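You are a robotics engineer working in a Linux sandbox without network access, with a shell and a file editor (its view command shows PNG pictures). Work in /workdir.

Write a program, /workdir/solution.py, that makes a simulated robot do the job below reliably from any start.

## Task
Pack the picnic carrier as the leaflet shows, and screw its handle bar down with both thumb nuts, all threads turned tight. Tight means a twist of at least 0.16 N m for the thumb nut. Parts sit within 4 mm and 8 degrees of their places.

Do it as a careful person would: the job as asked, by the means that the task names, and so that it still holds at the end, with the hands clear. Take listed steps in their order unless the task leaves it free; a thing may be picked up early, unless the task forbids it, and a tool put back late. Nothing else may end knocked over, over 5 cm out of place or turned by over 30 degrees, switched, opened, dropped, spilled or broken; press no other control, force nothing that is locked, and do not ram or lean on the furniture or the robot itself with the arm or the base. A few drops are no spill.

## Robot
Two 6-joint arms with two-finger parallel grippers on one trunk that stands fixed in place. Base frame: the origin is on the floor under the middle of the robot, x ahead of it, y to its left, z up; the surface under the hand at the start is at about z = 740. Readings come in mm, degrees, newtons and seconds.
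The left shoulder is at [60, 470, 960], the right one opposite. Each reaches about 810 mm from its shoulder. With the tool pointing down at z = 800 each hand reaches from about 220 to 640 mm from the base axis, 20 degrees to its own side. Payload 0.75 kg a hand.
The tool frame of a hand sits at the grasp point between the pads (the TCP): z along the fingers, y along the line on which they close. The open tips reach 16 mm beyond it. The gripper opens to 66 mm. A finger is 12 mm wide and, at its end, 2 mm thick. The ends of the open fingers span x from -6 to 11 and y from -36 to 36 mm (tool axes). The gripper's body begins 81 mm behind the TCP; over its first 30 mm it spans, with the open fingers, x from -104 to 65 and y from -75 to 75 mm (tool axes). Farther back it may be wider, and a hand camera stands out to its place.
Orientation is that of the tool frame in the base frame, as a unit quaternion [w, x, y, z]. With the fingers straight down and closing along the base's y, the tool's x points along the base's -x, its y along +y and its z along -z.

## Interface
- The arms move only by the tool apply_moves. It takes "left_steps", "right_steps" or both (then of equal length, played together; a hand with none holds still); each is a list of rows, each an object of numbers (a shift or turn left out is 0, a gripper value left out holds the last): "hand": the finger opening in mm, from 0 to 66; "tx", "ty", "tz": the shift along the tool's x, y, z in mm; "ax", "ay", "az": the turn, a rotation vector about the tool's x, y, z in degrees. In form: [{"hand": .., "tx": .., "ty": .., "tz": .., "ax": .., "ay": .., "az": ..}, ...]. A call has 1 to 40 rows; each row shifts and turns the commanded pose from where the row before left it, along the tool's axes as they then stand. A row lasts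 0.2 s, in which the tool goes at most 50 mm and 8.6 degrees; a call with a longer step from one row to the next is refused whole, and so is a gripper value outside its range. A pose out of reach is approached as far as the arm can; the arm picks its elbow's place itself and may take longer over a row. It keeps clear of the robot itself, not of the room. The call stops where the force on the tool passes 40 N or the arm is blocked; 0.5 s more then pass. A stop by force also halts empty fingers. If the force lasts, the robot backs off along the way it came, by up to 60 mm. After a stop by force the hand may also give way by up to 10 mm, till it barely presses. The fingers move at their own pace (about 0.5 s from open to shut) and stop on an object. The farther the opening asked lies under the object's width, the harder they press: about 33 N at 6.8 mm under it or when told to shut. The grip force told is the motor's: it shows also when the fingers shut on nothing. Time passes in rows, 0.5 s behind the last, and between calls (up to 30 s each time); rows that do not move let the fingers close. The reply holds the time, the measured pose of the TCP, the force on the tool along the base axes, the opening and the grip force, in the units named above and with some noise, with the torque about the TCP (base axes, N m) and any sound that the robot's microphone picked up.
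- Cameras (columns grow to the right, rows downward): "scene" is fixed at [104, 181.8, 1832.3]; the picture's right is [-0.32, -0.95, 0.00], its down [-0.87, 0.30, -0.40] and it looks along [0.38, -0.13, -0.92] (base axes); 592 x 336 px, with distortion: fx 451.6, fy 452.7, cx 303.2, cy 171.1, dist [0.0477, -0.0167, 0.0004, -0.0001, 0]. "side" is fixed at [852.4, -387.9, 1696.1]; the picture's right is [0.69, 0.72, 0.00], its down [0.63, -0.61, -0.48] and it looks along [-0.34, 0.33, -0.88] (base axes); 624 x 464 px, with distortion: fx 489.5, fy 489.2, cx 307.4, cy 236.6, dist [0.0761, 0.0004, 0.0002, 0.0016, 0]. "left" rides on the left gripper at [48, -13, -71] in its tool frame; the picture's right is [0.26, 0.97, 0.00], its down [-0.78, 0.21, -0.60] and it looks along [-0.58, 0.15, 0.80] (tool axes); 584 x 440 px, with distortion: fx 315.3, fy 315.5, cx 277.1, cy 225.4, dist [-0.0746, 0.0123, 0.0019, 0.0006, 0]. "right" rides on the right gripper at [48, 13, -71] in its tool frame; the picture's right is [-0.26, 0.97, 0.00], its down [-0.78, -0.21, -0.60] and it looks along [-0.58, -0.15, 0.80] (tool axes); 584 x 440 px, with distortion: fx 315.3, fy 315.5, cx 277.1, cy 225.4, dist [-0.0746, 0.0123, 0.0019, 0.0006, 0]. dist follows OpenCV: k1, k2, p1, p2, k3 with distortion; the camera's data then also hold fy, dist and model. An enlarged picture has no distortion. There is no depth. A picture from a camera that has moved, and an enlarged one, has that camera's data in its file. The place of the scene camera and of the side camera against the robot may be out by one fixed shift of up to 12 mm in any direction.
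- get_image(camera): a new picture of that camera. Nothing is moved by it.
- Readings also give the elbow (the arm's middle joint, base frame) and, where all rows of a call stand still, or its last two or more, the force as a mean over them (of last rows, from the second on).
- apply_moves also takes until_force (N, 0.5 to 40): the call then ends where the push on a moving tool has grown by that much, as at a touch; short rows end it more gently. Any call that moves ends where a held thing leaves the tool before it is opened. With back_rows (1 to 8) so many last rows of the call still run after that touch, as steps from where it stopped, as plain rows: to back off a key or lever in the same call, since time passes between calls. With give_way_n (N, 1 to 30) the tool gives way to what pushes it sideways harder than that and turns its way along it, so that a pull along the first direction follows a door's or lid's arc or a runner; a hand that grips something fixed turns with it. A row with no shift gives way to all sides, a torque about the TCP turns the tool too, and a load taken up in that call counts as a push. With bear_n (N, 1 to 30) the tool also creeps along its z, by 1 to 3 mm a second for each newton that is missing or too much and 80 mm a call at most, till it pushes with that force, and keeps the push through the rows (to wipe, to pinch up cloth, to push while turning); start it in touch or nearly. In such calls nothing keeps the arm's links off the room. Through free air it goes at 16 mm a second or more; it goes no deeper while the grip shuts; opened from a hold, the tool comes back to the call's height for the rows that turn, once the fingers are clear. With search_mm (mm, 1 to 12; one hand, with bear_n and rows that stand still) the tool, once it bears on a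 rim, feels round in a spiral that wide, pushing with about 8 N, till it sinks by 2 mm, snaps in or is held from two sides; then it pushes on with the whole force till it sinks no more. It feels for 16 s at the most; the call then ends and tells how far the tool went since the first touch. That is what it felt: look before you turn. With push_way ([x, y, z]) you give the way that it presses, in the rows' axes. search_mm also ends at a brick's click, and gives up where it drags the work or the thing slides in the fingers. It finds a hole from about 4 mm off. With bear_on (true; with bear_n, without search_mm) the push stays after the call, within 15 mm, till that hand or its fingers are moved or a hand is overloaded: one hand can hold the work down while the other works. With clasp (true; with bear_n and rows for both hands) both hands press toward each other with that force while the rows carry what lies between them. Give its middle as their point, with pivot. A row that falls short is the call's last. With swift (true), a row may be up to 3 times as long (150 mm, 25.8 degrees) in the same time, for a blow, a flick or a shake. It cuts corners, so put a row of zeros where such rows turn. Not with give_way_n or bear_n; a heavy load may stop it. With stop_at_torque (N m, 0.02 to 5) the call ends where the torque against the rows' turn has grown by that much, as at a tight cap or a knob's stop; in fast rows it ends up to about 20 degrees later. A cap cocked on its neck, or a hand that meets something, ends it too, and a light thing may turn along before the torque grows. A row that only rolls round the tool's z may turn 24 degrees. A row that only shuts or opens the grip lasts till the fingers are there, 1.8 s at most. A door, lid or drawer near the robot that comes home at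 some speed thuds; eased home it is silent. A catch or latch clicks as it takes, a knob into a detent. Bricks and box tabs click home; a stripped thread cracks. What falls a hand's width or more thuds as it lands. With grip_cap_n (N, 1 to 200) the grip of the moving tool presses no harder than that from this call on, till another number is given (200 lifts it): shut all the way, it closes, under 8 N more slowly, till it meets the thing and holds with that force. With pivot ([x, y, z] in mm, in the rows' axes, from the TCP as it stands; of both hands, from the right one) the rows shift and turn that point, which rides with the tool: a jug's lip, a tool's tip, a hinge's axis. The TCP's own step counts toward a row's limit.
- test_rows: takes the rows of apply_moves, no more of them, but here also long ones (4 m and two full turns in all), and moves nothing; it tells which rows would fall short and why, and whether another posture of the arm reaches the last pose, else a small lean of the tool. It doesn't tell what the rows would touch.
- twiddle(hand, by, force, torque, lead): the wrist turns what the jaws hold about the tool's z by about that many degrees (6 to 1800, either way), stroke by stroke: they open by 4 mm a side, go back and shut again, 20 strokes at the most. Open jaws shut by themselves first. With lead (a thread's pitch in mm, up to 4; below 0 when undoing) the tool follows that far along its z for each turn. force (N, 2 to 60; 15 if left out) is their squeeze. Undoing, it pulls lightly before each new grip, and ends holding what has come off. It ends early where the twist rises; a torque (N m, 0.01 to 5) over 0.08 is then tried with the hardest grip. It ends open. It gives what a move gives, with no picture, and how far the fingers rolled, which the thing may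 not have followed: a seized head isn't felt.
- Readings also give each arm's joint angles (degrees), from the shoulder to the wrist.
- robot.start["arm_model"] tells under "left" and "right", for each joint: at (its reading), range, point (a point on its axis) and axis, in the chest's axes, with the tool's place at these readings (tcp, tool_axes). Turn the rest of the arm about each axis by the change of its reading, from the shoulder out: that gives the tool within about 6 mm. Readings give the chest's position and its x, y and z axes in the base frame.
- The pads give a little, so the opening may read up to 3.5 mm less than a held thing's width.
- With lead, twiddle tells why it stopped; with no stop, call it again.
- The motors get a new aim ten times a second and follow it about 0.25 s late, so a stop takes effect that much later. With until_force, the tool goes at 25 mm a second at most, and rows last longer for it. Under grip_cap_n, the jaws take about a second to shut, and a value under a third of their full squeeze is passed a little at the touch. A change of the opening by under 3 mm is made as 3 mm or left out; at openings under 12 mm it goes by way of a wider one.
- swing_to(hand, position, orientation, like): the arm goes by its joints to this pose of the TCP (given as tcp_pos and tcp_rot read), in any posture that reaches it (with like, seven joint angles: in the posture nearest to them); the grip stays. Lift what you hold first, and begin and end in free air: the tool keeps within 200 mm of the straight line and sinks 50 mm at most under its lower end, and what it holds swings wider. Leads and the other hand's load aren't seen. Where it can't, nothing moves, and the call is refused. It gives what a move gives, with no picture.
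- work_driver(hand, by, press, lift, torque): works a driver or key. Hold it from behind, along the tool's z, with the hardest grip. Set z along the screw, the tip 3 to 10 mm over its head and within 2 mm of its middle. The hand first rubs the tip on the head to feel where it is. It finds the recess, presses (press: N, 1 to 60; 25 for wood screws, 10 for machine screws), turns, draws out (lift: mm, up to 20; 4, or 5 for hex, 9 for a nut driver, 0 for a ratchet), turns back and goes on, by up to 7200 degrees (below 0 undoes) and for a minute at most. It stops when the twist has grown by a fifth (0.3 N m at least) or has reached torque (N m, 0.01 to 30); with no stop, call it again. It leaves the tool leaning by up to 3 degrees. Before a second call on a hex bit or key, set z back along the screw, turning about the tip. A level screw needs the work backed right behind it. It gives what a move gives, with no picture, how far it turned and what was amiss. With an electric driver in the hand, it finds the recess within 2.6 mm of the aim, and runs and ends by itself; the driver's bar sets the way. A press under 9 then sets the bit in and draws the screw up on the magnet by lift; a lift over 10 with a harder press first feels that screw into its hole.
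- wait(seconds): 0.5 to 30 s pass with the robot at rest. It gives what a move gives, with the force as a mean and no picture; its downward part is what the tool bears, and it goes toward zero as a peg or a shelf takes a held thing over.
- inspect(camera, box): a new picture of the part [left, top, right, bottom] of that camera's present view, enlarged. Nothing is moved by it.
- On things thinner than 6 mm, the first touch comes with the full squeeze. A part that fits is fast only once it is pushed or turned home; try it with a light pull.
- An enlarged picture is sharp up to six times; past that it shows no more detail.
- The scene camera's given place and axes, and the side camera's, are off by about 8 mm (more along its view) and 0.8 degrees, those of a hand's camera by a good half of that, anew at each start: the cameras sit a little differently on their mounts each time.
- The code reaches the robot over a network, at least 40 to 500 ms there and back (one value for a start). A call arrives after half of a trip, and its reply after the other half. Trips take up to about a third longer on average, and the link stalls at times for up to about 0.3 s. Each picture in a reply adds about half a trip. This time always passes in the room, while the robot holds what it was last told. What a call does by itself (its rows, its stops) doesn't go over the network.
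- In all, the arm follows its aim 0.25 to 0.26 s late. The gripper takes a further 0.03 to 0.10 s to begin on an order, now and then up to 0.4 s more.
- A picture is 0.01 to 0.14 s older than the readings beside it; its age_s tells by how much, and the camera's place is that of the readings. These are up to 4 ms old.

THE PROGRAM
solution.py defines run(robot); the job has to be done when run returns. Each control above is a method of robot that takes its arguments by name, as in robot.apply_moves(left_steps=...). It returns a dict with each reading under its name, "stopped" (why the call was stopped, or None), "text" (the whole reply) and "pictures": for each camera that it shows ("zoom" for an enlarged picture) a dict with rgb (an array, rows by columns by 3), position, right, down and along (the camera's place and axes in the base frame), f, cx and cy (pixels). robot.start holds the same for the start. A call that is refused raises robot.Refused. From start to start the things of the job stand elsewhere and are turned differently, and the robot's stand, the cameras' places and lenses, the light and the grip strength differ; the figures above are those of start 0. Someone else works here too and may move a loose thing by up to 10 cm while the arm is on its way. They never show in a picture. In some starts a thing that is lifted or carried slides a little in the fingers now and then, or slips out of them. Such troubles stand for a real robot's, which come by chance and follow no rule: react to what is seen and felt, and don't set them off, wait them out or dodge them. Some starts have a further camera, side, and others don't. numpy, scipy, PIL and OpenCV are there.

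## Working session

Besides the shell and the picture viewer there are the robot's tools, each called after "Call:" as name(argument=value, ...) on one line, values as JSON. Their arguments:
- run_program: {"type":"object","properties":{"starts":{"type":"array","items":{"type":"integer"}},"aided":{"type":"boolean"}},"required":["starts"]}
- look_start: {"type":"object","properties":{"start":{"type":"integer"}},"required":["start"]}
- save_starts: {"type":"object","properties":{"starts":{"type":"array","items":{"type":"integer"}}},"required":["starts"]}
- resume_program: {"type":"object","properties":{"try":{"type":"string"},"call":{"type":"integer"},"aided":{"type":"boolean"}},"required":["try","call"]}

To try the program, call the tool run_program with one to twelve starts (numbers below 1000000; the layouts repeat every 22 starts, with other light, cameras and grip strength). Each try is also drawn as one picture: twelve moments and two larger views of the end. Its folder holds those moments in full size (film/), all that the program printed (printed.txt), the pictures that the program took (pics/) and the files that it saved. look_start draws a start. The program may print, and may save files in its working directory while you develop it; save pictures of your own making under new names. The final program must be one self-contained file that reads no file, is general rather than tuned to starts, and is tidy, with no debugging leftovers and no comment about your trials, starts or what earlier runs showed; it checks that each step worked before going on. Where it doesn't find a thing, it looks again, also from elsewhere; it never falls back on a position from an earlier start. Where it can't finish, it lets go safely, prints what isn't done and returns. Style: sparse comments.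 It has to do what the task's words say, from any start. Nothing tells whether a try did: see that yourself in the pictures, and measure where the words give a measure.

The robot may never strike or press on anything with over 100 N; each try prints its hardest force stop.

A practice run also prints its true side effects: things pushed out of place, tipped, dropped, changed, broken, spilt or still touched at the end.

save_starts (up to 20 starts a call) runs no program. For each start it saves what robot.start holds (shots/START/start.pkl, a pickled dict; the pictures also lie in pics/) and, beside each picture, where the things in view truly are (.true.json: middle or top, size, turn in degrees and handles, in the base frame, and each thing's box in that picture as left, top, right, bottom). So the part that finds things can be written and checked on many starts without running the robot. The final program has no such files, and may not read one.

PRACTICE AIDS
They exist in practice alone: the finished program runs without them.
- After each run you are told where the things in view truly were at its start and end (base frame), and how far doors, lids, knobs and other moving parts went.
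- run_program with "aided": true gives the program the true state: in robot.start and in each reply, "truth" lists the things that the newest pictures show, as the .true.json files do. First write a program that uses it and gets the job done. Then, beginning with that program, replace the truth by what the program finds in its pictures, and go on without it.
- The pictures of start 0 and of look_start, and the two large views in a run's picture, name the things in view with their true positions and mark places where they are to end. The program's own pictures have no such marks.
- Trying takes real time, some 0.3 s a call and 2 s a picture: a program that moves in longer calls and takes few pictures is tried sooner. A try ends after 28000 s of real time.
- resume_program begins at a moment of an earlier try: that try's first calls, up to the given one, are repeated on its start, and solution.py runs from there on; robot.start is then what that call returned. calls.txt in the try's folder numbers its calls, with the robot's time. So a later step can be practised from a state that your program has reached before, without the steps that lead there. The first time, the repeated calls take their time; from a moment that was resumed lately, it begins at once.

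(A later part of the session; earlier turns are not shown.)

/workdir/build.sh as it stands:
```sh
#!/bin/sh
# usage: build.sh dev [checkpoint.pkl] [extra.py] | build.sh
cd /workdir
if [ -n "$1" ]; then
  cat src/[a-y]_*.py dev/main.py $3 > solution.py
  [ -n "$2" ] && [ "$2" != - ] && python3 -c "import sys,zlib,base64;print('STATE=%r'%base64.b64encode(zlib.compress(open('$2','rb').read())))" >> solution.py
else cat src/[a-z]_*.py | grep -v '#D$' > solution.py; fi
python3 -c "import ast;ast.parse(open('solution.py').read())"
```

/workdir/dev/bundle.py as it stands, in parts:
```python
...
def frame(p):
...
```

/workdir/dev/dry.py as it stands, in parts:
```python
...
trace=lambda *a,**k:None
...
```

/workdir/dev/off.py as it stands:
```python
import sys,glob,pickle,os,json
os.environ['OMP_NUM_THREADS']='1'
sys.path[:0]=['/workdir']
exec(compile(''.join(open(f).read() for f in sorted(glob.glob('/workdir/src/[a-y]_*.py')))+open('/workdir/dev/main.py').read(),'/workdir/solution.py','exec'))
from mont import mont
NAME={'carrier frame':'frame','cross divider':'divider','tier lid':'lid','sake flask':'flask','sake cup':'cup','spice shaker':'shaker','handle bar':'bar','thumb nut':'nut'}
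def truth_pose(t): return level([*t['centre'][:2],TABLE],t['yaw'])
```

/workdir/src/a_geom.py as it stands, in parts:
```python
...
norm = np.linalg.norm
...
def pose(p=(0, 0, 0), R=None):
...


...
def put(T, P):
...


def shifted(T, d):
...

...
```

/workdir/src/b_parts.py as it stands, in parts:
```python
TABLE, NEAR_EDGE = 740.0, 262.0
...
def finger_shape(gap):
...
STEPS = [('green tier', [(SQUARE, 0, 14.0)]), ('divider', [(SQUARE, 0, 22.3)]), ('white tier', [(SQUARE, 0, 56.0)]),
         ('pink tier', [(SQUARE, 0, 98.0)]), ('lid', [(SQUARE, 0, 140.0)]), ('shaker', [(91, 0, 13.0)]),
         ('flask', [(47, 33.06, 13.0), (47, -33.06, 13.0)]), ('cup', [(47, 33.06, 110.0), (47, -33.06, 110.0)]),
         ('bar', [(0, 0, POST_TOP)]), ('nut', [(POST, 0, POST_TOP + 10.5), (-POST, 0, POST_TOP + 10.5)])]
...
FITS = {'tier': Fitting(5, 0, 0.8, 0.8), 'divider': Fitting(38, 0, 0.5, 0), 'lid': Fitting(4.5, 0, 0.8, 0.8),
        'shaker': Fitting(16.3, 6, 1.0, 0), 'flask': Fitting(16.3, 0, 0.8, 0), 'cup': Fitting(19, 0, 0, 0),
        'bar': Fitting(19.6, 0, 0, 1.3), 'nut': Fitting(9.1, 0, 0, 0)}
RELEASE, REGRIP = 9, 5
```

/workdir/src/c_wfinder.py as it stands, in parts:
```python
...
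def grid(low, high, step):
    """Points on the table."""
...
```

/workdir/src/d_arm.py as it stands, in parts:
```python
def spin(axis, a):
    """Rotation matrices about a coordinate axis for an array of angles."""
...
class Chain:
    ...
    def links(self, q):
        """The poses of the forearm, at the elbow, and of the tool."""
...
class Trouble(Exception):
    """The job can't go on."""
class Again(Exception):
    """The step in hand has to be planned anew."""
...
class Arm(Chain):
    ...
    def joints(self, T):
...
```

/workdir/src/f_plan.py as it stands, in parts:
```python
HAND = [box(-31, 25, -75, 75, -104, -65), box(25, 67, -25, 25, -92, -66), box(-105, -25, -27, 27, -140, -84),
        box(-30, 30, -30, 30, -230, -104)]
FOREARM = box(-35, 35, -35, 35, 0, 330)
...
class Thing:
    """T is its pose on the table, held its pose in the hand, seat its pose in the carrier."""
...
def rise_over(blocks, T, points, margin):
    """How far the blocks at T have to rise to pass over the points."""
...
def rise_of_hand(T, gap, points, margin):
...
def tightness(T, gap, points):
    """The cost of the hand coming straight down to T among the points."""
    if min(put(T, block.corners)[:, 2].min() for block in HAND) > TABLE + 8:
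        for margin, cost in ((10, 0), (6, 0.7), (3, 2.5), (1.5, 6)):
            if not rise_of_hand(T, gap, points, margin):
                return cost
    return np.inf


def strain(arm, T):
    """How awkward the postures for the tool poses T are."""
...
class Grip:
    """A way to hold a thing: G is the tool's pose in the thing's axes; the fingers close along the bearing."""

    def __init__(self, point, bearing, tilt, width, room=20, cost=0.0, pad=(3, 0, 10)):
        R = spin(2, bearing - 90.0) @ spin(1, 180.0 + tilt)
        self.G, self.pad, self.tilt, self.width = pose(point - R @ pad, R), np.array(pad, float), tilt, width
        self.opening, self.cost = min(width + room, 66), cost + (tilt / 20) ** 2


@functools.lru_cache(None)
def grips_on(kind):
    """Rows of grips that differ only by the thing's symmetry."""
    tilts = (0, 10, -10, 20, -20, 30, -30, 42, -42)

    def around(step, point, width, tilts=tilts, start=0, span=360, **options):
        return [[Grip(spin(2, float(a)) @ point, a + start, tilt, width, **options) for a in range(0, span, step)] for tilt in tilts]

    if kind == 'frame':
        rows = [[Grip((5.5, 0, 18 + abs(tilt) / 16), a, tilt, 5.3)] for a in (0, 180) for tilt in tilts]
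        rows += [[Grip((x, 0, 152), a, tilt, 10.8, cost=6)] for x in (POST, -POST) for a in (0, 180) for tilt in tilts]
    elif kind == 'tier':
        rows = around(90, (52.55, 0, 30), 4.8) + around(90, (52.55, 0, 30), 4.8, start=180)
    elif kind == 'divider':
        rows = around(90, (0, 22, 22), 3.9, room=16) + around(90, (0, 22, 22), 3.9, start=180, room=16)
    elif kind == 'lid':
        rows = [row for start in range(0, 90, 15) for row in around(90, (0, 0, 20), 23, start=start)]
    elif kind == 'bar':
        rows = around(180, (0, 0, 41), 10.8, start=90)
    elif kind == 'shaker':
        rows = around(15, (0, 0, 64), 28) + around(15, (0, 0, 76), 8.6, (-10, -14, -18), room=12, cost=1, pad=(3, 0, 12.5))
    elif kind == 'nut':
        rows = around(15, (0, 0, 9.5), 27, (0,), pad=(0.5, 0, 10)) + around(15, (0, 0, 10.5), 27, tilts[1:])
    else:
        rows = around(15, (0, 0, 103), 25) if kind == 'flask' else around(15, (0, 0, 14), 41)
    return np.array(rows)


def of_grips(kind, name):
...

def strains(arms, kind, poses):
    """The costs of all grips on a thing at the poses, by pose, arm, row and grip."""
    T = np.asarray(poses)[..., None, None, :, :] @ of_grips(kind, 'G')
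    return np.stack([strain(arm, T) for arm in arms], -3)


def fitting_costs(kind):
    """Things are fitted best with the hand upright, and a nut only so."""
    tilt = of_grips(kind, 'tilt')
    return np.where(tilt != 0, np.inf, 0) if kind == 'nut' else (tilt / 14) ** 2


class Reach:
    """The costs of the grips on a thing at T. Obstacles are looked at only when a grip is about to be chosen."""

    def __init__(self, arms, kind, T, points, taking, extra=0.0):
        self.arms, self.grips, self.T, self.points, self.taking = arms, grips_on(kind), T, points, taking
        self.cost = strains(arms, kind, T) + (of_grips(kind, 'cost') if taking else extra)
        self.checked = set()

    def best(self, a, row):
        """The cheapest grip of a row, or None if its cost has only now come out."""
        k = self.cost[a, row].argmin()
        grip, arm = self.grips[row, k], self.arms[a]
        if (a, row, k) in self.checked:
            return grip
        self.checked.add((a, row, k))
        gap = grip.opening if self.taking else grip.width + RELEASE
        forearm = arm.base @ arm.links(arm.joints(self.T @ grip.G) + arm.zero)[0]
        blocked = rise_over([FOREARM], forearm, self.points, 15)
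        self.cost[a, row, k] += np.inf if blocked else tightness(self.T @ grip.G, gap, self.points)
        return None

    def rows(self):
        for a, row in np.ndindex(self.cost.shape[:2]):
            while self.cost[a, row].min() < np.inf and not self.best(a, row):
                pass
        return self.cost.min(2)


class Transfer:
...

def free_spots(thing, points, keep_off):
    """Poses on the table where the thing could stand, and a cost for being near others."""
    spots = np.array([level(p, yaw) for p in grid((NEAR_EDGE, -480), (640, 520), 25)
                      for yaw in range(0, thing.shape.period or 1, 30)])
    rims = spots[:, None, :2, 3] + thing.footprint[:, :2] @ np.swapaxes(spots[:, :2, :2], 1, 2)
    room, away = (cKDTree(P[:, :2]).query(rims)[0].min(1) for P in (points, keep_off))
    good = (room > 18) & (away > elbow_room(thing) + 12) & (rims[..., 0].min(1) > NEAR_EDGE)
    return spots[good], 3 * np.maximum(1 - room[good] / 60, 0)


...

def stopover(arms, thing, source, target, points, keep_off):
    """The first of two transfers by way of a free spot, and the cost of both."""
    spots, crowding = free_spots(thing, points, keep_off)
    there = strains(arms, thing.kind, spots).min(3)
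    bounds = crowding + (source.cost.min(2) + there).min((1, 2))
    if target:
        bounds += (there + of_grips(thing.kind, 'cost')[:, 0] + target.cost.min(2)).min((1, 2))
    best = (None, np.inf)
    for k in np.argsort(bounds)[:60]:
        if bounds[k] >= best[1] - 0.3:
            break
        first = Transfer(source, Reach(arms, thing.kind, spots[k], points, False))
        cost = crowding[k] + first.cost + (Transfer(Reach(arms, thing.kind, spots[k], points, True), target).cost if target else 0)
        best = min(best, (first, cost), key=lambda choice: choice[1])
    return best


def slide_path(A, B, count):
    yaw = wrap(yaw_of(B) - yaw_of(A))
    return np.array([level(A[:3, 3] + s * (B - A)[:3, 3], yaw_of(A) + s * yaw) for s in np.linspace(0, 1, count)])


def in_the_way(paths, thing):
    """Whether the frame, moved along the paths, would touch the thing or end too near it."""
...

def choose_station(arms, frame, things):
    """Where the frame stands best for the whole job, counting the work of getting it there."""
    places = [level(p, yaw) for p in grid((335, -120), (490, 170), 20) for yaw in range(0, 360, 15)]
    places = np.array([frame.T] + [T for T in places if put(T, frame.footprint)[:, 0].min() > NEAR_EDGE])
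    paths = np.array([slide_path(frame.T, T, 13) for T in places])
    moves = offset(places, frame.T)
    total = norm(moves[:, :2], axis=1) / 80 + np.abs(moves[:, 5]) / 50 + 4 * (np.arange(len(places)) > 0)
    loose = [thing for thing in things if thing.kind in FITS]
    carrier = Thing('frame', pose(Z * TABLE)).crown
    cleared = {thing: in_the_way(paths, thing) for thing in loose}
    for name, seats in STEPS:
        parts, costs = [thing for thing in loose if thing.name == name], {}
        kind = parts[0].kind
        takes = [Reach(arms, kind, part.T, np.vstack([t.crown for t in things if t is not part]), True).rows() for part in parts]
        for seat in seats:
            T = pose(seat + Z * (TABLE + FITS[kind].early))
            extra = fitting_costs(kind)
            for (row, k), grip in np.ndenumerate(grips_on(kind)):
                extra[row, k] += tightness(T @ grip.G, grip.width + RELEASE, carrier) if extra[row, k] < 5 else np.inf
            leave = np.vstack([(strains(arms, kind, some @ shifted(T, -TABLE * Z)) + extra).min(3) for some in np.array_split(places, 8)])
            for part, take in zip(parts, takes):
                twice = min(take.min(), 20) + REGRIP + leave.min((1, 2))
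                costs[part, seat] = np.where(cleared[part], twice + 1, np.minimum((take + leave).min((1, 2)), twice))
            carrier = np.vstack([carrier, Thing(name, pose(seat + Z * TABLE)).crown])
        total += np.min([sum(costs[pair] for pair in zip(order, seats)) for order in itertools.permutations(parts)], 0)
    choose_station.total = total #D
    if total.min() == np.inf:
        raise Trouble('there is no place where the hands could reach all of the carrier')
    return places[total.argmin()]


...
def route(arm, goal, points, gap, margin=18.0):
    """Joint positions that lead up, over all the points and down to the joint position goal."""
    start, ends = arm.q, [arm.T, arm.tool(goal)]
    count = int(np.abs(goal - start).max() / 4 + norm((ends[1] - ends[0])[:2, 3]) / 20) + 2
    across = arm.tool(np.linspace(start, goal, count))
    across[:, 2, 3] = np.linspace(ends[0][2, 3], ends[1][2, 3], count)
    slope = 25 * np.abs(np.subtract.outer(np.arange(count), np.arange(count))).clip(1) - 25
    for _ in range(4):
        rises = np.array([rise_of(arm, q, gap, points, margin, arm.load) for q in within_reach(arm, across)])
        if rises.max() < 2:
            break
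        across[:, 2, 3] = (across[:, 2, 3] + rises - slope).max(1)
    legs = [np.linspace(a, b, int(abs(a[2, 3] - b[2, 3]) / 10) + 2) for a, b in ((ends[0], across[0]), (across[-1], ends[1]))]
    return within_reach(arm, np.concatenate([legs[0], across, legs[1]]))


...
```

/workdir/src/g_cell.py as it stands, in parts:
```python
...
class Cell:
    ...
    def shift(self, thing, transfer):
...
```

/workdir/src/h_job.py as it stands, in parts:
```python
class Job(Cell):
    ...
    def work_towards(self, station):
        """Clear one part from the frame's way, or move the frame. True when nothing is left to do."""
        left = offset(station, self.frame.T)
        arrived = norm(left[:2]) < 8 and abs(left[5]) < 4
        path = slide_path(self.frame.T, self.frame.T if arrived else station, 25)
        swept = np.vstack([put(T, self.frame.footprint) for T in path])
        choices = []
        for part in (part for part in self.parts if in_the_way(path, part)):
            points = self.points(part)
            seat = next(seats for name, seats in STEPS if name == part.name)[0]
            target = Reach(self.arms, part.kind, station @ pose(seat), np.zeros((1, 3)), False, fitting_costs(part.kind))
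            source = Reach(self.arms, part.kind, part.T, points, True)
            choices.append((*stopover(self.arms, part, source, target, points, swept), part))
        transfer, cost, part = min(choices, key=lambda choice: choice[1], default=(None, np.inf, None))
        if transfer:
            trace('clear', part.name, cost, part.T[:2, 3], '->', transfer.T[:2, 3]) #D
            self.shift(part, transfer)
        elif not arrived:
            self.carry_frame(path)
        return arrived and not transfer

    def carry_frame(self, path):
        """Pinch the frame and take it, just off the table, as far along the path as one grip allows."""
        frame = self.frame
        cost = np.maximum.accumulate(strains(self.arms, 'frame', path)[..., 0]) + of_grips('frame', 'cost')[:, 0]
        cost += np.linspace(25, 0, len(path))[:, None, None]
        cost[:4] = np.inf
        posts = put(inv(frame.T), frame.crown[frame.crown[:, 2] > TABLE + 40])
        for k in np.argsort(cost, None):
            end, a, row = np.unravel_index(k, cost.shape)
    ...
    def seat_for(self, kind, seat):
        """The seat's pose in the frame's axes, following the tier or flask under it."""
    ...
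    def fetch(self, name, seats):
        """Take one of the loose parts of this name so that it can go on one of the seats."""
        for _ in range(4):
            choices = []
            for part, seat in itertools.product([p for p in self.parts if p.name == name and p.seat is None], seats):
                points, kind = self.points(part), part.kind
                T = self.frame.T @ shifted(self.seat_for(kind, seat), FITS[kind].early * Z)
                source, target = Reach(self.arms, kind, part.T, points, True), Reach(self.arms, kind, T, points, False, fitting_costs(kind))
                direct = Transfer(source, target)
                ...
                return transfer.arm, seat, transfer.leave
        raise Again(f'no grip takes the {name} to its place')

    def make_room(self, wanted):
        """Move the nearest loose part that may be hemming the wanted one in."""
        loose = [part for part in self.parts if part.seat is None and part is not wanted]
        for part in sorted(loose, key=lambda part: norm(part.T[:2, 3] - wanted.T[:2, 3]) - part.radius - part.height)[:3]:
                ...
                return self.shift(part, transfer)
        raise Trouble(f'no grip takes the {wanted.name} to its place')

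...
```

```bash
cd /workdir; python3 - <<'E'
s=open('src/f_plan.py').read()
s=s.replace('''    if min(put(T, block.corners)[:, 2].min() for block in HAND) > TABLE + 8:
        for margin, cost in ((10, 0), (6, 0.7), (3, 2.5), (1.5, 6)):
            if not rise_of_hand(T, gap, points, margin):
                return cost
    return np.inf
''','''    if min(put(T, block.corners)[:, 2].min() for block in HAND) < TABLE + 8:
        return np.inf
    for margin, cost in ((1.5, np.inf), (3, 7), (4.5, 3), (7, 1.2), (10, 0.4)):
        if rise_of_hand(T, gap, points, margin):
            return cost
    return 0.0
''')
s=s.replace('''    def __init__(self, point, bearing, tilt, width, room=20, cost=0.0, pad=(3, 0, 10)):
        R = spin(2, bearing - 90.0) @ spin(1, 180.0 + tilt)
        self.G, self.pad, self.tilt, self.width = pose(point - R @ pad, R), np.array(pad, float), tilt, width
        self.opening, self.cost = min(width + room, 66), cost + (tilt / 20) ** 2
''','''    def __init__(self, point, bearing, tilt, width, room=20, cost=0.0, pad=(3, 0, 10), cant=0.0):
        R = spin(2, bearing - 90.0) @ spin(0, cant) @ spin(1, 180.0 + tilt)
        self.G, self.pad, self.tilt, self.width = pose(point - R @ pad, R), np.array(pad, float), np.hypot(tilt, cant), width
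        self.opening, self.cost = min(width + room, 66), cost + (self.tilt / 20) ** 2
''')
s=s.replace("    tilts = (0, 10, -10, 20, -20, 30, -30, 42, -42)\n","    tilts = (0, 10, -10, 20, -20, 30, -30, 42, -42, 54, -54)\n")
s=s.replace("for start in range(0, 90, 15) for row","for start in (0, 30, 60) for row")
s=s.replace('''        rows = around(180, (0, 0, 41), 10.8, start=90)
''','''        rows = around(180, (0, 0, 41), 10.8, start=90)
        rows += [row for cant in (15, -15, 30, -30) for row in around(180, (0, 0, 42.5), 10.8, tilts[:5], 90, cost=3, cant=cant)]
''')
i=s.index("def strains("); j=s.index("def free_spots(")
s=s[:i]+'''def strains(arms, kind, poses):
    """The costs of all grips on a thing at the poses, by pose, arm, row and grip."""
    G = of_grips(kind, 'G')
    return np.vstack([np.stack([strain(arm, some[:, None, None] @ G) for arm in arms], 1)
                      for some in np.array_split(poses, len(poses) // 200 + 1)])


def fitting_costs(kind):
    """Things are fitted best with the hand upright, and a nut only so."""
    tilt = of_grips(kind, 'tilt')
    return np.where(tilt > (0 if kind == 'nut' else 30), np.inf, (tilt / 14) ** 2)


class Reach:
    """The costs of the grips on a thing at some poses. Obstacles are looked at only when a grip is about to be chosen."""

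    def __init__(self, arms, kind, poses, points, fitting=False):
        self.arms, self.kind, self.points, self.fitting = arms, kind, points, fitting
        self.poses = np.reshape(poses, (-1, 4, 4))
        self.costs = strains(arms, kind, self.poses) + (fitting_costs(kind) if fitting else 0)
        self.cost, self.grips = self.costs.min(3), {}

    def resolve(self, n, a, row):
        """Find the best grip of a row. True if that was done before."""
        if (n, a, row) in self.grips:
            return True
        arm, costs, best = self.arms[a], self.costs[n, a, row], (np.inf, None)
        for k in np.argsort(costs):
            grip = grips_on(self.kind)[row, k]
            if costs[k] >= best[0]:
                break
            T = self.poses[n] @ grip.G
            cost = costs[k] + tightness(T, grip.width + RELEASE if self.fitting else grip.opening, self.points)
            if cost < best[0] and not rise_over([FOREARM], arm.base @ arm.links(arm.joints(T))[0], self.points, 15):
                best = cost, grip
        self.cost[n, a, row], self.grips[n, a, row] = best
        return False

    def taking_costs(self):
        """By arm and row, at the first pose."""
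        for a, row in np.ndindex(self.cost.shape[1:]):
            self.resolve(0, a, row)
        return self.cost[0] + of_grips(self.kind, 'cost')[:, 0]


Transfer = collections.namedtuple('Transfer', 'cost stops arm take leave T')


def relay(source, target, between=None, stop_cost=0.0, stops=(0,)):
    """The first of the cheapest transfers from source to target that put the thing down so often at the poses between."""
    taking = of_grips(source.kind, 'cost')[:, 0]
    while True:
        onward, from_stop = [target.cost.min(0)], []
        for _ in range(max(stops)):
            from_stop.append(between.cost + taking + onward[-1] + stop_cost[:, None, None])
            onward.append((between.cost + from_stop[-1].min((1, 2), keepdims=True)).min(0))
        totals = np.array([source.cost[0] + taking + onward[count] for count in stops])
        k, a, row = np.unravel_index(totals.argmin(), totals.shape)
        if totals.min() == np.inf:
            return Transfer(np.inf, *[None] * 5)
        chain = [(source, 0, a, row)]
        for costs in from_stop[:stops[k]][::-1]:
            n = (between.cost[:, a, row] + costs.min((1, 2))).argmin()
            chain.append((between, n, a, row))
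            a, row = np.unravel_index(costs[n].argmin(), costs[n].shape)
            chain.append((between, n, a, row))
        chain.append((target, target.cost[:, a, row].argmin(), a, row))
        if all([reach.resolve(*at) for reach, *at in chain]):
            (_, *start), (reach, *end) = chain[:2]
            return Transfer(totals.min(), stops[k], source.arms[start[1]], source.grips[tuple(start)], reach.grips[tuple(end)],
                            reach.poses[end[0]])


'''+s[j:]
s=s.replace("grid((NEAR_EDGE, -480), (640, 520), 25)","grid((NEAR_EDGE + 15, -480), (640, 520), 30)").replace("return spots[good], 3 * np","return spots[good], REGRIP + 3 * np")
s=s.replace("and a cost for being near others.","and the cost of putting it down there.")
i=s.index("def stopover("); j=s.index("def slide_path(")
s=s[:i]+s[j:]
i=s.index("    loose = [thing for thing in things if"); j=s.index("    choose_station.total")
s=s[:i]+'''    for name, seats in STEPS:
        parts, costs = [thing for thing in things if thing.name == name], {}
        kind, carrier = parts[0].kind, carrier_before(name) + Z * TABLE
        takes = [Reach(arms, kind, part.T, np.vstack([t.crown for t in things if t is not part])).taking_costs() for part in parts]
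        regrips = REGRIP * (1 + (1 - np.eye(2)) * (1.6 if kind == 'nut' else 0.6))
        for seat in seats:
            T, extra = pose(seat + Z * FITS[kind].early), fitting_costs(kind)
            for at in zip(*np.nonzero(extra < np.inf)):
                grip = grips_on(kind)[at]
                extra[at] += tightness(shifted(T, Z * TABLE) @ grip.G, grip.width + RELEASE, carrier)
            leave = (strains(arms, kind, places @ T) + extra).min(3)
            for part, take in zip(parts, takes):
                twice = (take.min(1).clip(0, 30)[:, None] + regrips + leave.min(2)[:, None]).min((1, 2))
                costs[part, seat] = np.where(in_the_way(paths, part), twice + 1, np.minimum((take + leave).min((1, 2)), twice))
        total += np.min([sum(costs[pair] for pair in zip(order, seats)) for order in itertools.permutations(parts)], 0)
'''+s[j:]
s=s.replace('''def choose_station(''','''@functools.lru_cache(None)
def carrier_before(name):
    """Points over the carrier, in the frame's axes, as it is when this part's turn comes."""
    done = itertools.takewhile(lambda step: step[0] != name, STEPS)
    return np.vstack([Thing('frame', pose()).crown] + [Thing(part, pose(seat)).crown for part, seats in done for seat in seats])


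def choose_station(''')
open('src/f_plan.py','w').write(s)

s=open('src/h_job.py').read()
i=s.index("        choices = []\n        for part in (part for"); j=s.index("        if transfer:\n            trace('clear'")
s=s[:i]+'''        choices = [(self.clearing(part, path, swept), part) for part in self.parts]
        transfer, part = min((c for c in choices if c[0] and c[0].arm), key=lambda c: c[0].cost, default=(None, None))
'''+s[j:]
s=s.replace("trace('clear', part.name, cost,","trace('clear', part.name, transfer.cost,")
s=s.replace('''    def carry_frame(self, path):''','''    def clearing(self, part, path, swept):
        """The transfer that takes the part away if it is in the frame's way or would be hemmed in by the carrier."""
        now, carrier = self.points(part), put(path[-1], carrier_before(part.name))
        source = Reach(self.arms, part.kind, part.T, now)
        if not in_the_way(path, part):
            later = Reach(self.arms, part.kind, part.T, np.vstack([self.points(part, self.frame), carrier]))
            if later.taking_costs().min() <= source.taking_costs().min() + REGRIP + 2:
                return None
        seats = [path[-1] @ pose(seat + Z * FITS[part.kind].early) for seat in dict(STEPS)[part.name]]
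        spots, stop_cost = free_spots(part, now, swept)
        between = Reach(self.arms, part.kind, spots, np.vstack([now, carrier]))
        return relay(source, Reach(self.arms, part.kind, seats, carrier, True), between, stop_cost, (1, 2, 3))

    def carry_frame(self, path):''')
i=s.index("        for _ in range(4):\n            choices = []"); j=s.index("        raise Again(f'no grip takes")
s=s[:i]+'''        kind = name.split()[-1]
        ends = np.array([self.frame.T @ shifted(self.seat_for(kind, seat), FITS[kind].early * Z) for seat in seats])
        for _ in range(5):
            choices = []
            for part in (part for part in self.parts if part.name == name and part.seat is None):
                points = self.points(part)
                source, target = Reach(self.arms, kind, part.T, points), Reach(self.arms, kind, ends, points, True)
                transfer = relay(source, target)
                if transfer.cost > source.taking_costs().min() + target.cost.min() + REGRIP:
                    spots, stop_cost = free_spots(part, points, self.frame.crown)
                    transfer = relay(source, target, Reach(self.arms, kind, spots, points), stop_cost, (0, 1, 2, 3))
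                choices.append((transfer, part))
            transfer, part = min(choices, key=lambda choice: choice[0].cost)
            trace('fetch', name, transfer.cost, transfer.stops, transfer.arm and transfer.T[:2, 3]) #D
            if not transfer.arm:
                self.make_room(part)
            elif transfer.stops:
                self.shift(part, transfer)
            else:
                self.take(transfer.arm, part, transfer.take)
                return transfer.arm, seats[norm(ends - transfer.T, axis=(1, 2)).argmin()], transfer.leave
'''+s[j:]
i=s.index("        loose = [part for part in self.parts if part.seat is None and part is not wanted]"); j=s.index("        raise Trouble(f'no grip takes the {wanted")
s=s[:i]+'''        near = [part for part in self.parts if part.seat is None and part is not wanted
                and norm(part.T[:2, 3] - wanted.T[:2, 3]) < part.radius + part.height + wanted.radius + 30]
        for part in sorted(near, key=lambda part: norm(part.T[:2, 3] - wanted.T[:2, 3]) - part.radius - part.height):
            points = self.points(part)
            spots, stop_cost = free_spots(part, points, self.frame.crown)
            spots = spots[(stop_cost < REGRIP + 1) & (norm(spots[:, :2, 3] - wanted.T[:2, 3], axis=1) > 200)]
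            transfer = relay(Reach(self.arms, part.kind, part.T, points), Reach(self.arms, part.kind, spots, points))
            if transfer.arm:
                return self.shift(part, transfer)
'''+s[j:]
open('src/h_job.py','w').write(s)
E
cat > dev/p2.py <<'E'
exec(open('/workdir/dev/off.py').read())
P=carrier_before('shaker')+Z*TABLE
def clear(blocks,T):
    for m in np.arange(0,15,.5):
        if rise_over(blocks,T,P,m): return m
    return 15
for early in (3,6,9):
  for tilt in (0,-6,-10,-14,-18,-24,-30,10,20,30,42,-42,54,-54):
    out=[]
    for b in range(0,181,15):
        g=Grip((0,0,76),b,tilt,8.6,pad=(3,0,12.5)); T=pose((91,0,TABLE+13+early))@g.G
        out.append((clear(finger_shape(18).solids,T),clear(HAND,T)))
    if max(min(o) for o in out)>2: print(early,tilt,*[f'{15*k}:{a:.0f}/{b:.0f}' for k,(a,b) in enumerate(out) if min(a,b)>1])
E
python3 dev/p2.py; ./build.sh dev; (python3 dev/dry.py 0 1 2 3 4 5 6 7 8 9 > /tmp/o1 2>&1 &); python3 dev/dry.py 10 11 12 13 14 15 16 17 18 19 >/tmp/o2 2>&1; sleep 20; cat /tmp/o1 /tmp/o2 | sed 's/(0+0)//g'
```

```text
3 -10 90:4/3
3 -14 75:3/3 90:8/3 105:3/3
6 -10 90:4/6
6 -14 75:3/6 90:8/6 105:3/6
9 -10 90:4/6
9 -14 75:4/9 90:8/9 105:4/9
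9 -18 60:2/3 75:8/3 90:14/3 105:8/3 120:2/3
0 16s 19 divid:l0.0v FRAME green:l0.0> divid:l0.0> white:l0.0> pink :l0.0> lid:l0.0> shake:r10.0>(1+7) flask:r30.0v flask:r0.0> flask:r54.0(2+0)v flask:r0.0> cup:r10.0(1+0)> cup:r30.0(1+0)v cup:r0.0> bar:r10.0> nut:r0.0>(0+3) nut:l42.0(1+0)v nut:l0.0>(0+3)
1 13s 17 divid:r0.0v FRAME green:l0.0> divid:r0.0> white:l0.0> pink :l0.0> lid:l10.0> shake:r14.0>(1+7) flask:r10.0> flask:l10.0> cup:l20.0>(0+1) cup:l30.0(1+0)v cup:l0.0> bar:r10.0> nut:r0.0>(0+3) nut:r42.0v nut:l0.0>(0+3)
2 17s 17 divid:r0.0v nut:r0.0v FRAME green:l10.0>(1+1) divid:r0.0> white:l10.0>(1+1) pink :l10.0>(2+0) lid:l20.0>(1+0) shake:r10.0>(0+7) flask:r0.0> flask:r0.0> cup:r0.0> cup:r42.0(1+0)v cup:r0.0> bar:r0.0> nut:r0.0>(0+3) nut:r0.0(2+3)>(1+3)
3 12s 15 FRAME green:l0.0> divid:r20.0> white:l0.0> pink :l0.0> lid:l0.0> shake:r14.0>(1+7) flask:r0.0> flask:r0.0> cup:r0.0> cup:r0.0> bar:r18.027756377319946(2+0)> nut:r0.0>(0+3) nut:r30.0v nut:l0.0>(0+3)
4 21s 20 lid:l0.0v flask:r0.0v nut:r0.0v FRAME green:l0.0> divid:r0.0>(1+0) white:l0.0> pink :l0.0> lid:l0.0> shake:r10.0>(1+7) flask:r0.0> flask:r0.0(1+0)> cup:r0.0> cup:r42.0(1+0)v cup:r0.0> bar:r10.0> nut:r0.0>(0+3) nut:r10.0v nut:l30.0(1+0)v nut:l0.0>(0+3)
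5 17s 18 cup:r0.0v FRAME green:l10.0> divid:r0.0>(1+0) white:l0.0> pink :l10.0(1+0)> lid:l0.0> shake:r10.0>(1+7) flask:r0.0> flask:r0.0> cup:r0.0> cup:r30.0v cup:r0.0> bar:r10.0> nut:r0.0>(0+3) nut:r20.0v nut:l30.0(1+0)v nut:l0.0>(0+3)
6 20s 19 cup:r10.0v divid:r0.0v nut:r20.0v shake:r0.0v FRAME green:l0.0> divid:r0.0> white:l0.0> pink :l0.0> lid:l0.0> shake:r10.0>(0+7) flask:r0.0> flask:r10.0> cup:r0.0> cup:r20.0(1+0)>(0+1) bar:r10.0> nut:r0.0>(0+3) nut:r42.0(1+0)v nut:l0.0>(0+3)
7 17s 19 cup:r10.0v nut:r0.0v FRAME green:l0.0> divid:r0.0>(2+0) white:l0.0> pink :l0.0(1+0)> lid:l0.0> shake:r42.0v shake:r10.0>(1+7) flask:r0.0> flask:r10.0> cup:r0.0> cup:r0.0> bar:r10.0> nut:r0.0>(0+3) nut:r30.0v nut:l30.0v nut:l0.0>(0+3)
8 20s 19 divid:r0.0v nut:r0.0v FRAME green:l0.0> divid:r0.0>(1+0) white:l0.0> pink :l0.0> lid:l0.0> shake:r14.0>(1+7) flask:r10.0> flask:r42.0v flask:r0.0> cup:r0.0> cup:l20.0>(1+0) bar:r0.0> nut:r0.0>(0+3) nut:r30.0(1+0)v nut:l20.0(1+0)v nut:l0.0>(0+3)
9 20s 19 flask:r10.0v divid:r0.0v FRAME green:l0.0> divid:r0.0>(3+0) white:l0.0> pink :l0.0> lid:l0.0> shake:l14.0>(0+7) flask:r0.0> flask:r10.0>(1+0) cup:r0.0> cup:r42.0(1+0)v cup:r0.0> bar:r10.0> nut:r30.0v nut:r0.0>(0+3) nut:l42.0(1+0)v nut:l0.0>(0+3)
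10 15s 17 cup:r0.0v FRAME green:l0.0> divid:r0.0> white:l0.0> pink :l0.0> lid:l10.0>(2+0) shake:r30.0v shake:r14.0>(0+7) flask:r0.0> flask:r10.0> cup:r0.0> cup:l20.0(2+0)>(0+1) bar:r0.0> nut:r0.0(0+1)>(0+3) nut:r42.0(1+0)v nut:l0.0>(0+3)
11 19s 18 divid:r0.0v cup:r20.0(1+0)v shake:r30.0v FRAME green:l10.0>(0+1) divid:r0.0> white:l10.0>(0+1) pink :l10.0>(1+0) lid:l20.0(1+0)> shake:r10.0>(0+7) flask:r0.0> flask:r20.0>(0+3) cup:r0.0> cup:r20.0(1+0)> bar:r0.0> nut:r0.0>(0+3) nut:r20.0(1+1)v nut:l0.0>(0+3)
12 16s 19 cup:r10.0v shake:l0.0v FRAME green:l0.0> divid:r20.0>(1+0) white:l0.0> pink :l0.0> lid:l0.0> shake:l10.0>(0+7) flask:r0.0> flask:r20.0>(0+3) cup:r0.0> cup:l42.0(1+0)v cup:l0.0> bar:r20.0>(2+0) nut:r0.0>(0+3) nut:r0.0v nut:l30.0v nut:l0.0>(0+3)
13 18s 19 lid:l0.0v nut:r0.0v FRAME green:l0.0> divid:r0.0>(3+0) white:l0.0> pink :l0.0> lid:l0.0> shake:r10.0>(1+7) flask:r0.0> flask:r30.0v flask:r0.0> cup:r0.0> cup:r10.0(1+0)> bar:r10.0> nut:r0.0>(0+3) nut:r30.0v nut:l10.0(1+0)v nut:l0.0>(0+3)
14 18s 18 flask:r10.0v FRAME green:l0.0>(0+1) divid:r0.0> white:l0.0>(0+1) pink :l0.0> lid:l10.0> shake:r10.0>(0+7) flask:r0.0> flask:r0.0> cup:r0.0> cup:r30.0(1+0)v cup:r0.0> bar:r10.0> nut:r20.0v nut:r0.0>(0+3) nut:l20.0(1+0)v nut:l0.0>(0+3)
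15 14s 17 FRAME green:l0.0> divid:r20.0(1+0)> white:l0.0> pink :l0.0> lid:l0.0> shake:l10.0>(0+7) flask:r10.0(1+0)> flask:l20.0v flask:l10.0> cup:r0.0> cup:r0.0> bar:r10.0>(2+0) nut:r0.0>(0+3) nut:r42.0(1+0)v nut:l20.0v nut:l0.0>(0+3)
16 19s 19 flask:r0.0v nut:r0.0v FRAME green:l0.0> divid:r0.0>(1+0) white:l0.0> pink :l0.0> lid:l0.0> shake:r10.0>(1+7) flask:r0.0> flask:l30.0v flask:r10.0> cup:r0.0> cup:r0.0(0+1)> bar:r0.0> nut:r0.0>(0+3) nut:r20.0(1+0)v nut:l20.0(1+0)v nut:l0.0>(0+3)
17 18s 19 divid:l0.0v nut:r0.0v FRAME green:l0.0> divid:l0.0> white:l0.0> pink :l0.0> lid:l0.0> shake:r14.0>(1+7) flask:r0.0> flask:r30.0v flask:r0.0> cup:r0.0> cup:r0.0> bar:r10.0> nut:r0.0>(0+3) nut:r30.0(1+0)v nut:l30.0v nut:l0.0>(0+3)
18 20s 19 nut:r0.0v nut:r0.0v FRAME green:l10.0(3+0)> divid:r0.0> white:l0.0> pink :l0.0> lid:l10.0>(2+0) shake:r14.0>(0+7) flask:r0.0> flask:l42.0v flask:l0.0> cup:r0.0> cup:r30.0(1+0)v cup:r10.0> bar:r0.0> nut:r0.0>(0+3) nut:r42.0v nut:l0.0>(0+3)
19 23s 18 flask:r0.0v cup:r0.0v FRAME green:l10.0(1+0)>(0+1) divid:r0.0> white:l10.0>(0+1) pink :l10.0>(1+0) lid:r20.0> shake:r10.0>(0+7) flask:r0.0> flask:r10.0> cup:r0.0> cup:r10.0> bar:r0.0> nut:r10.0v nut:r0.0>(0+3) nut:r42.0(1+0)v nut:r0.0>(1+3)
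```

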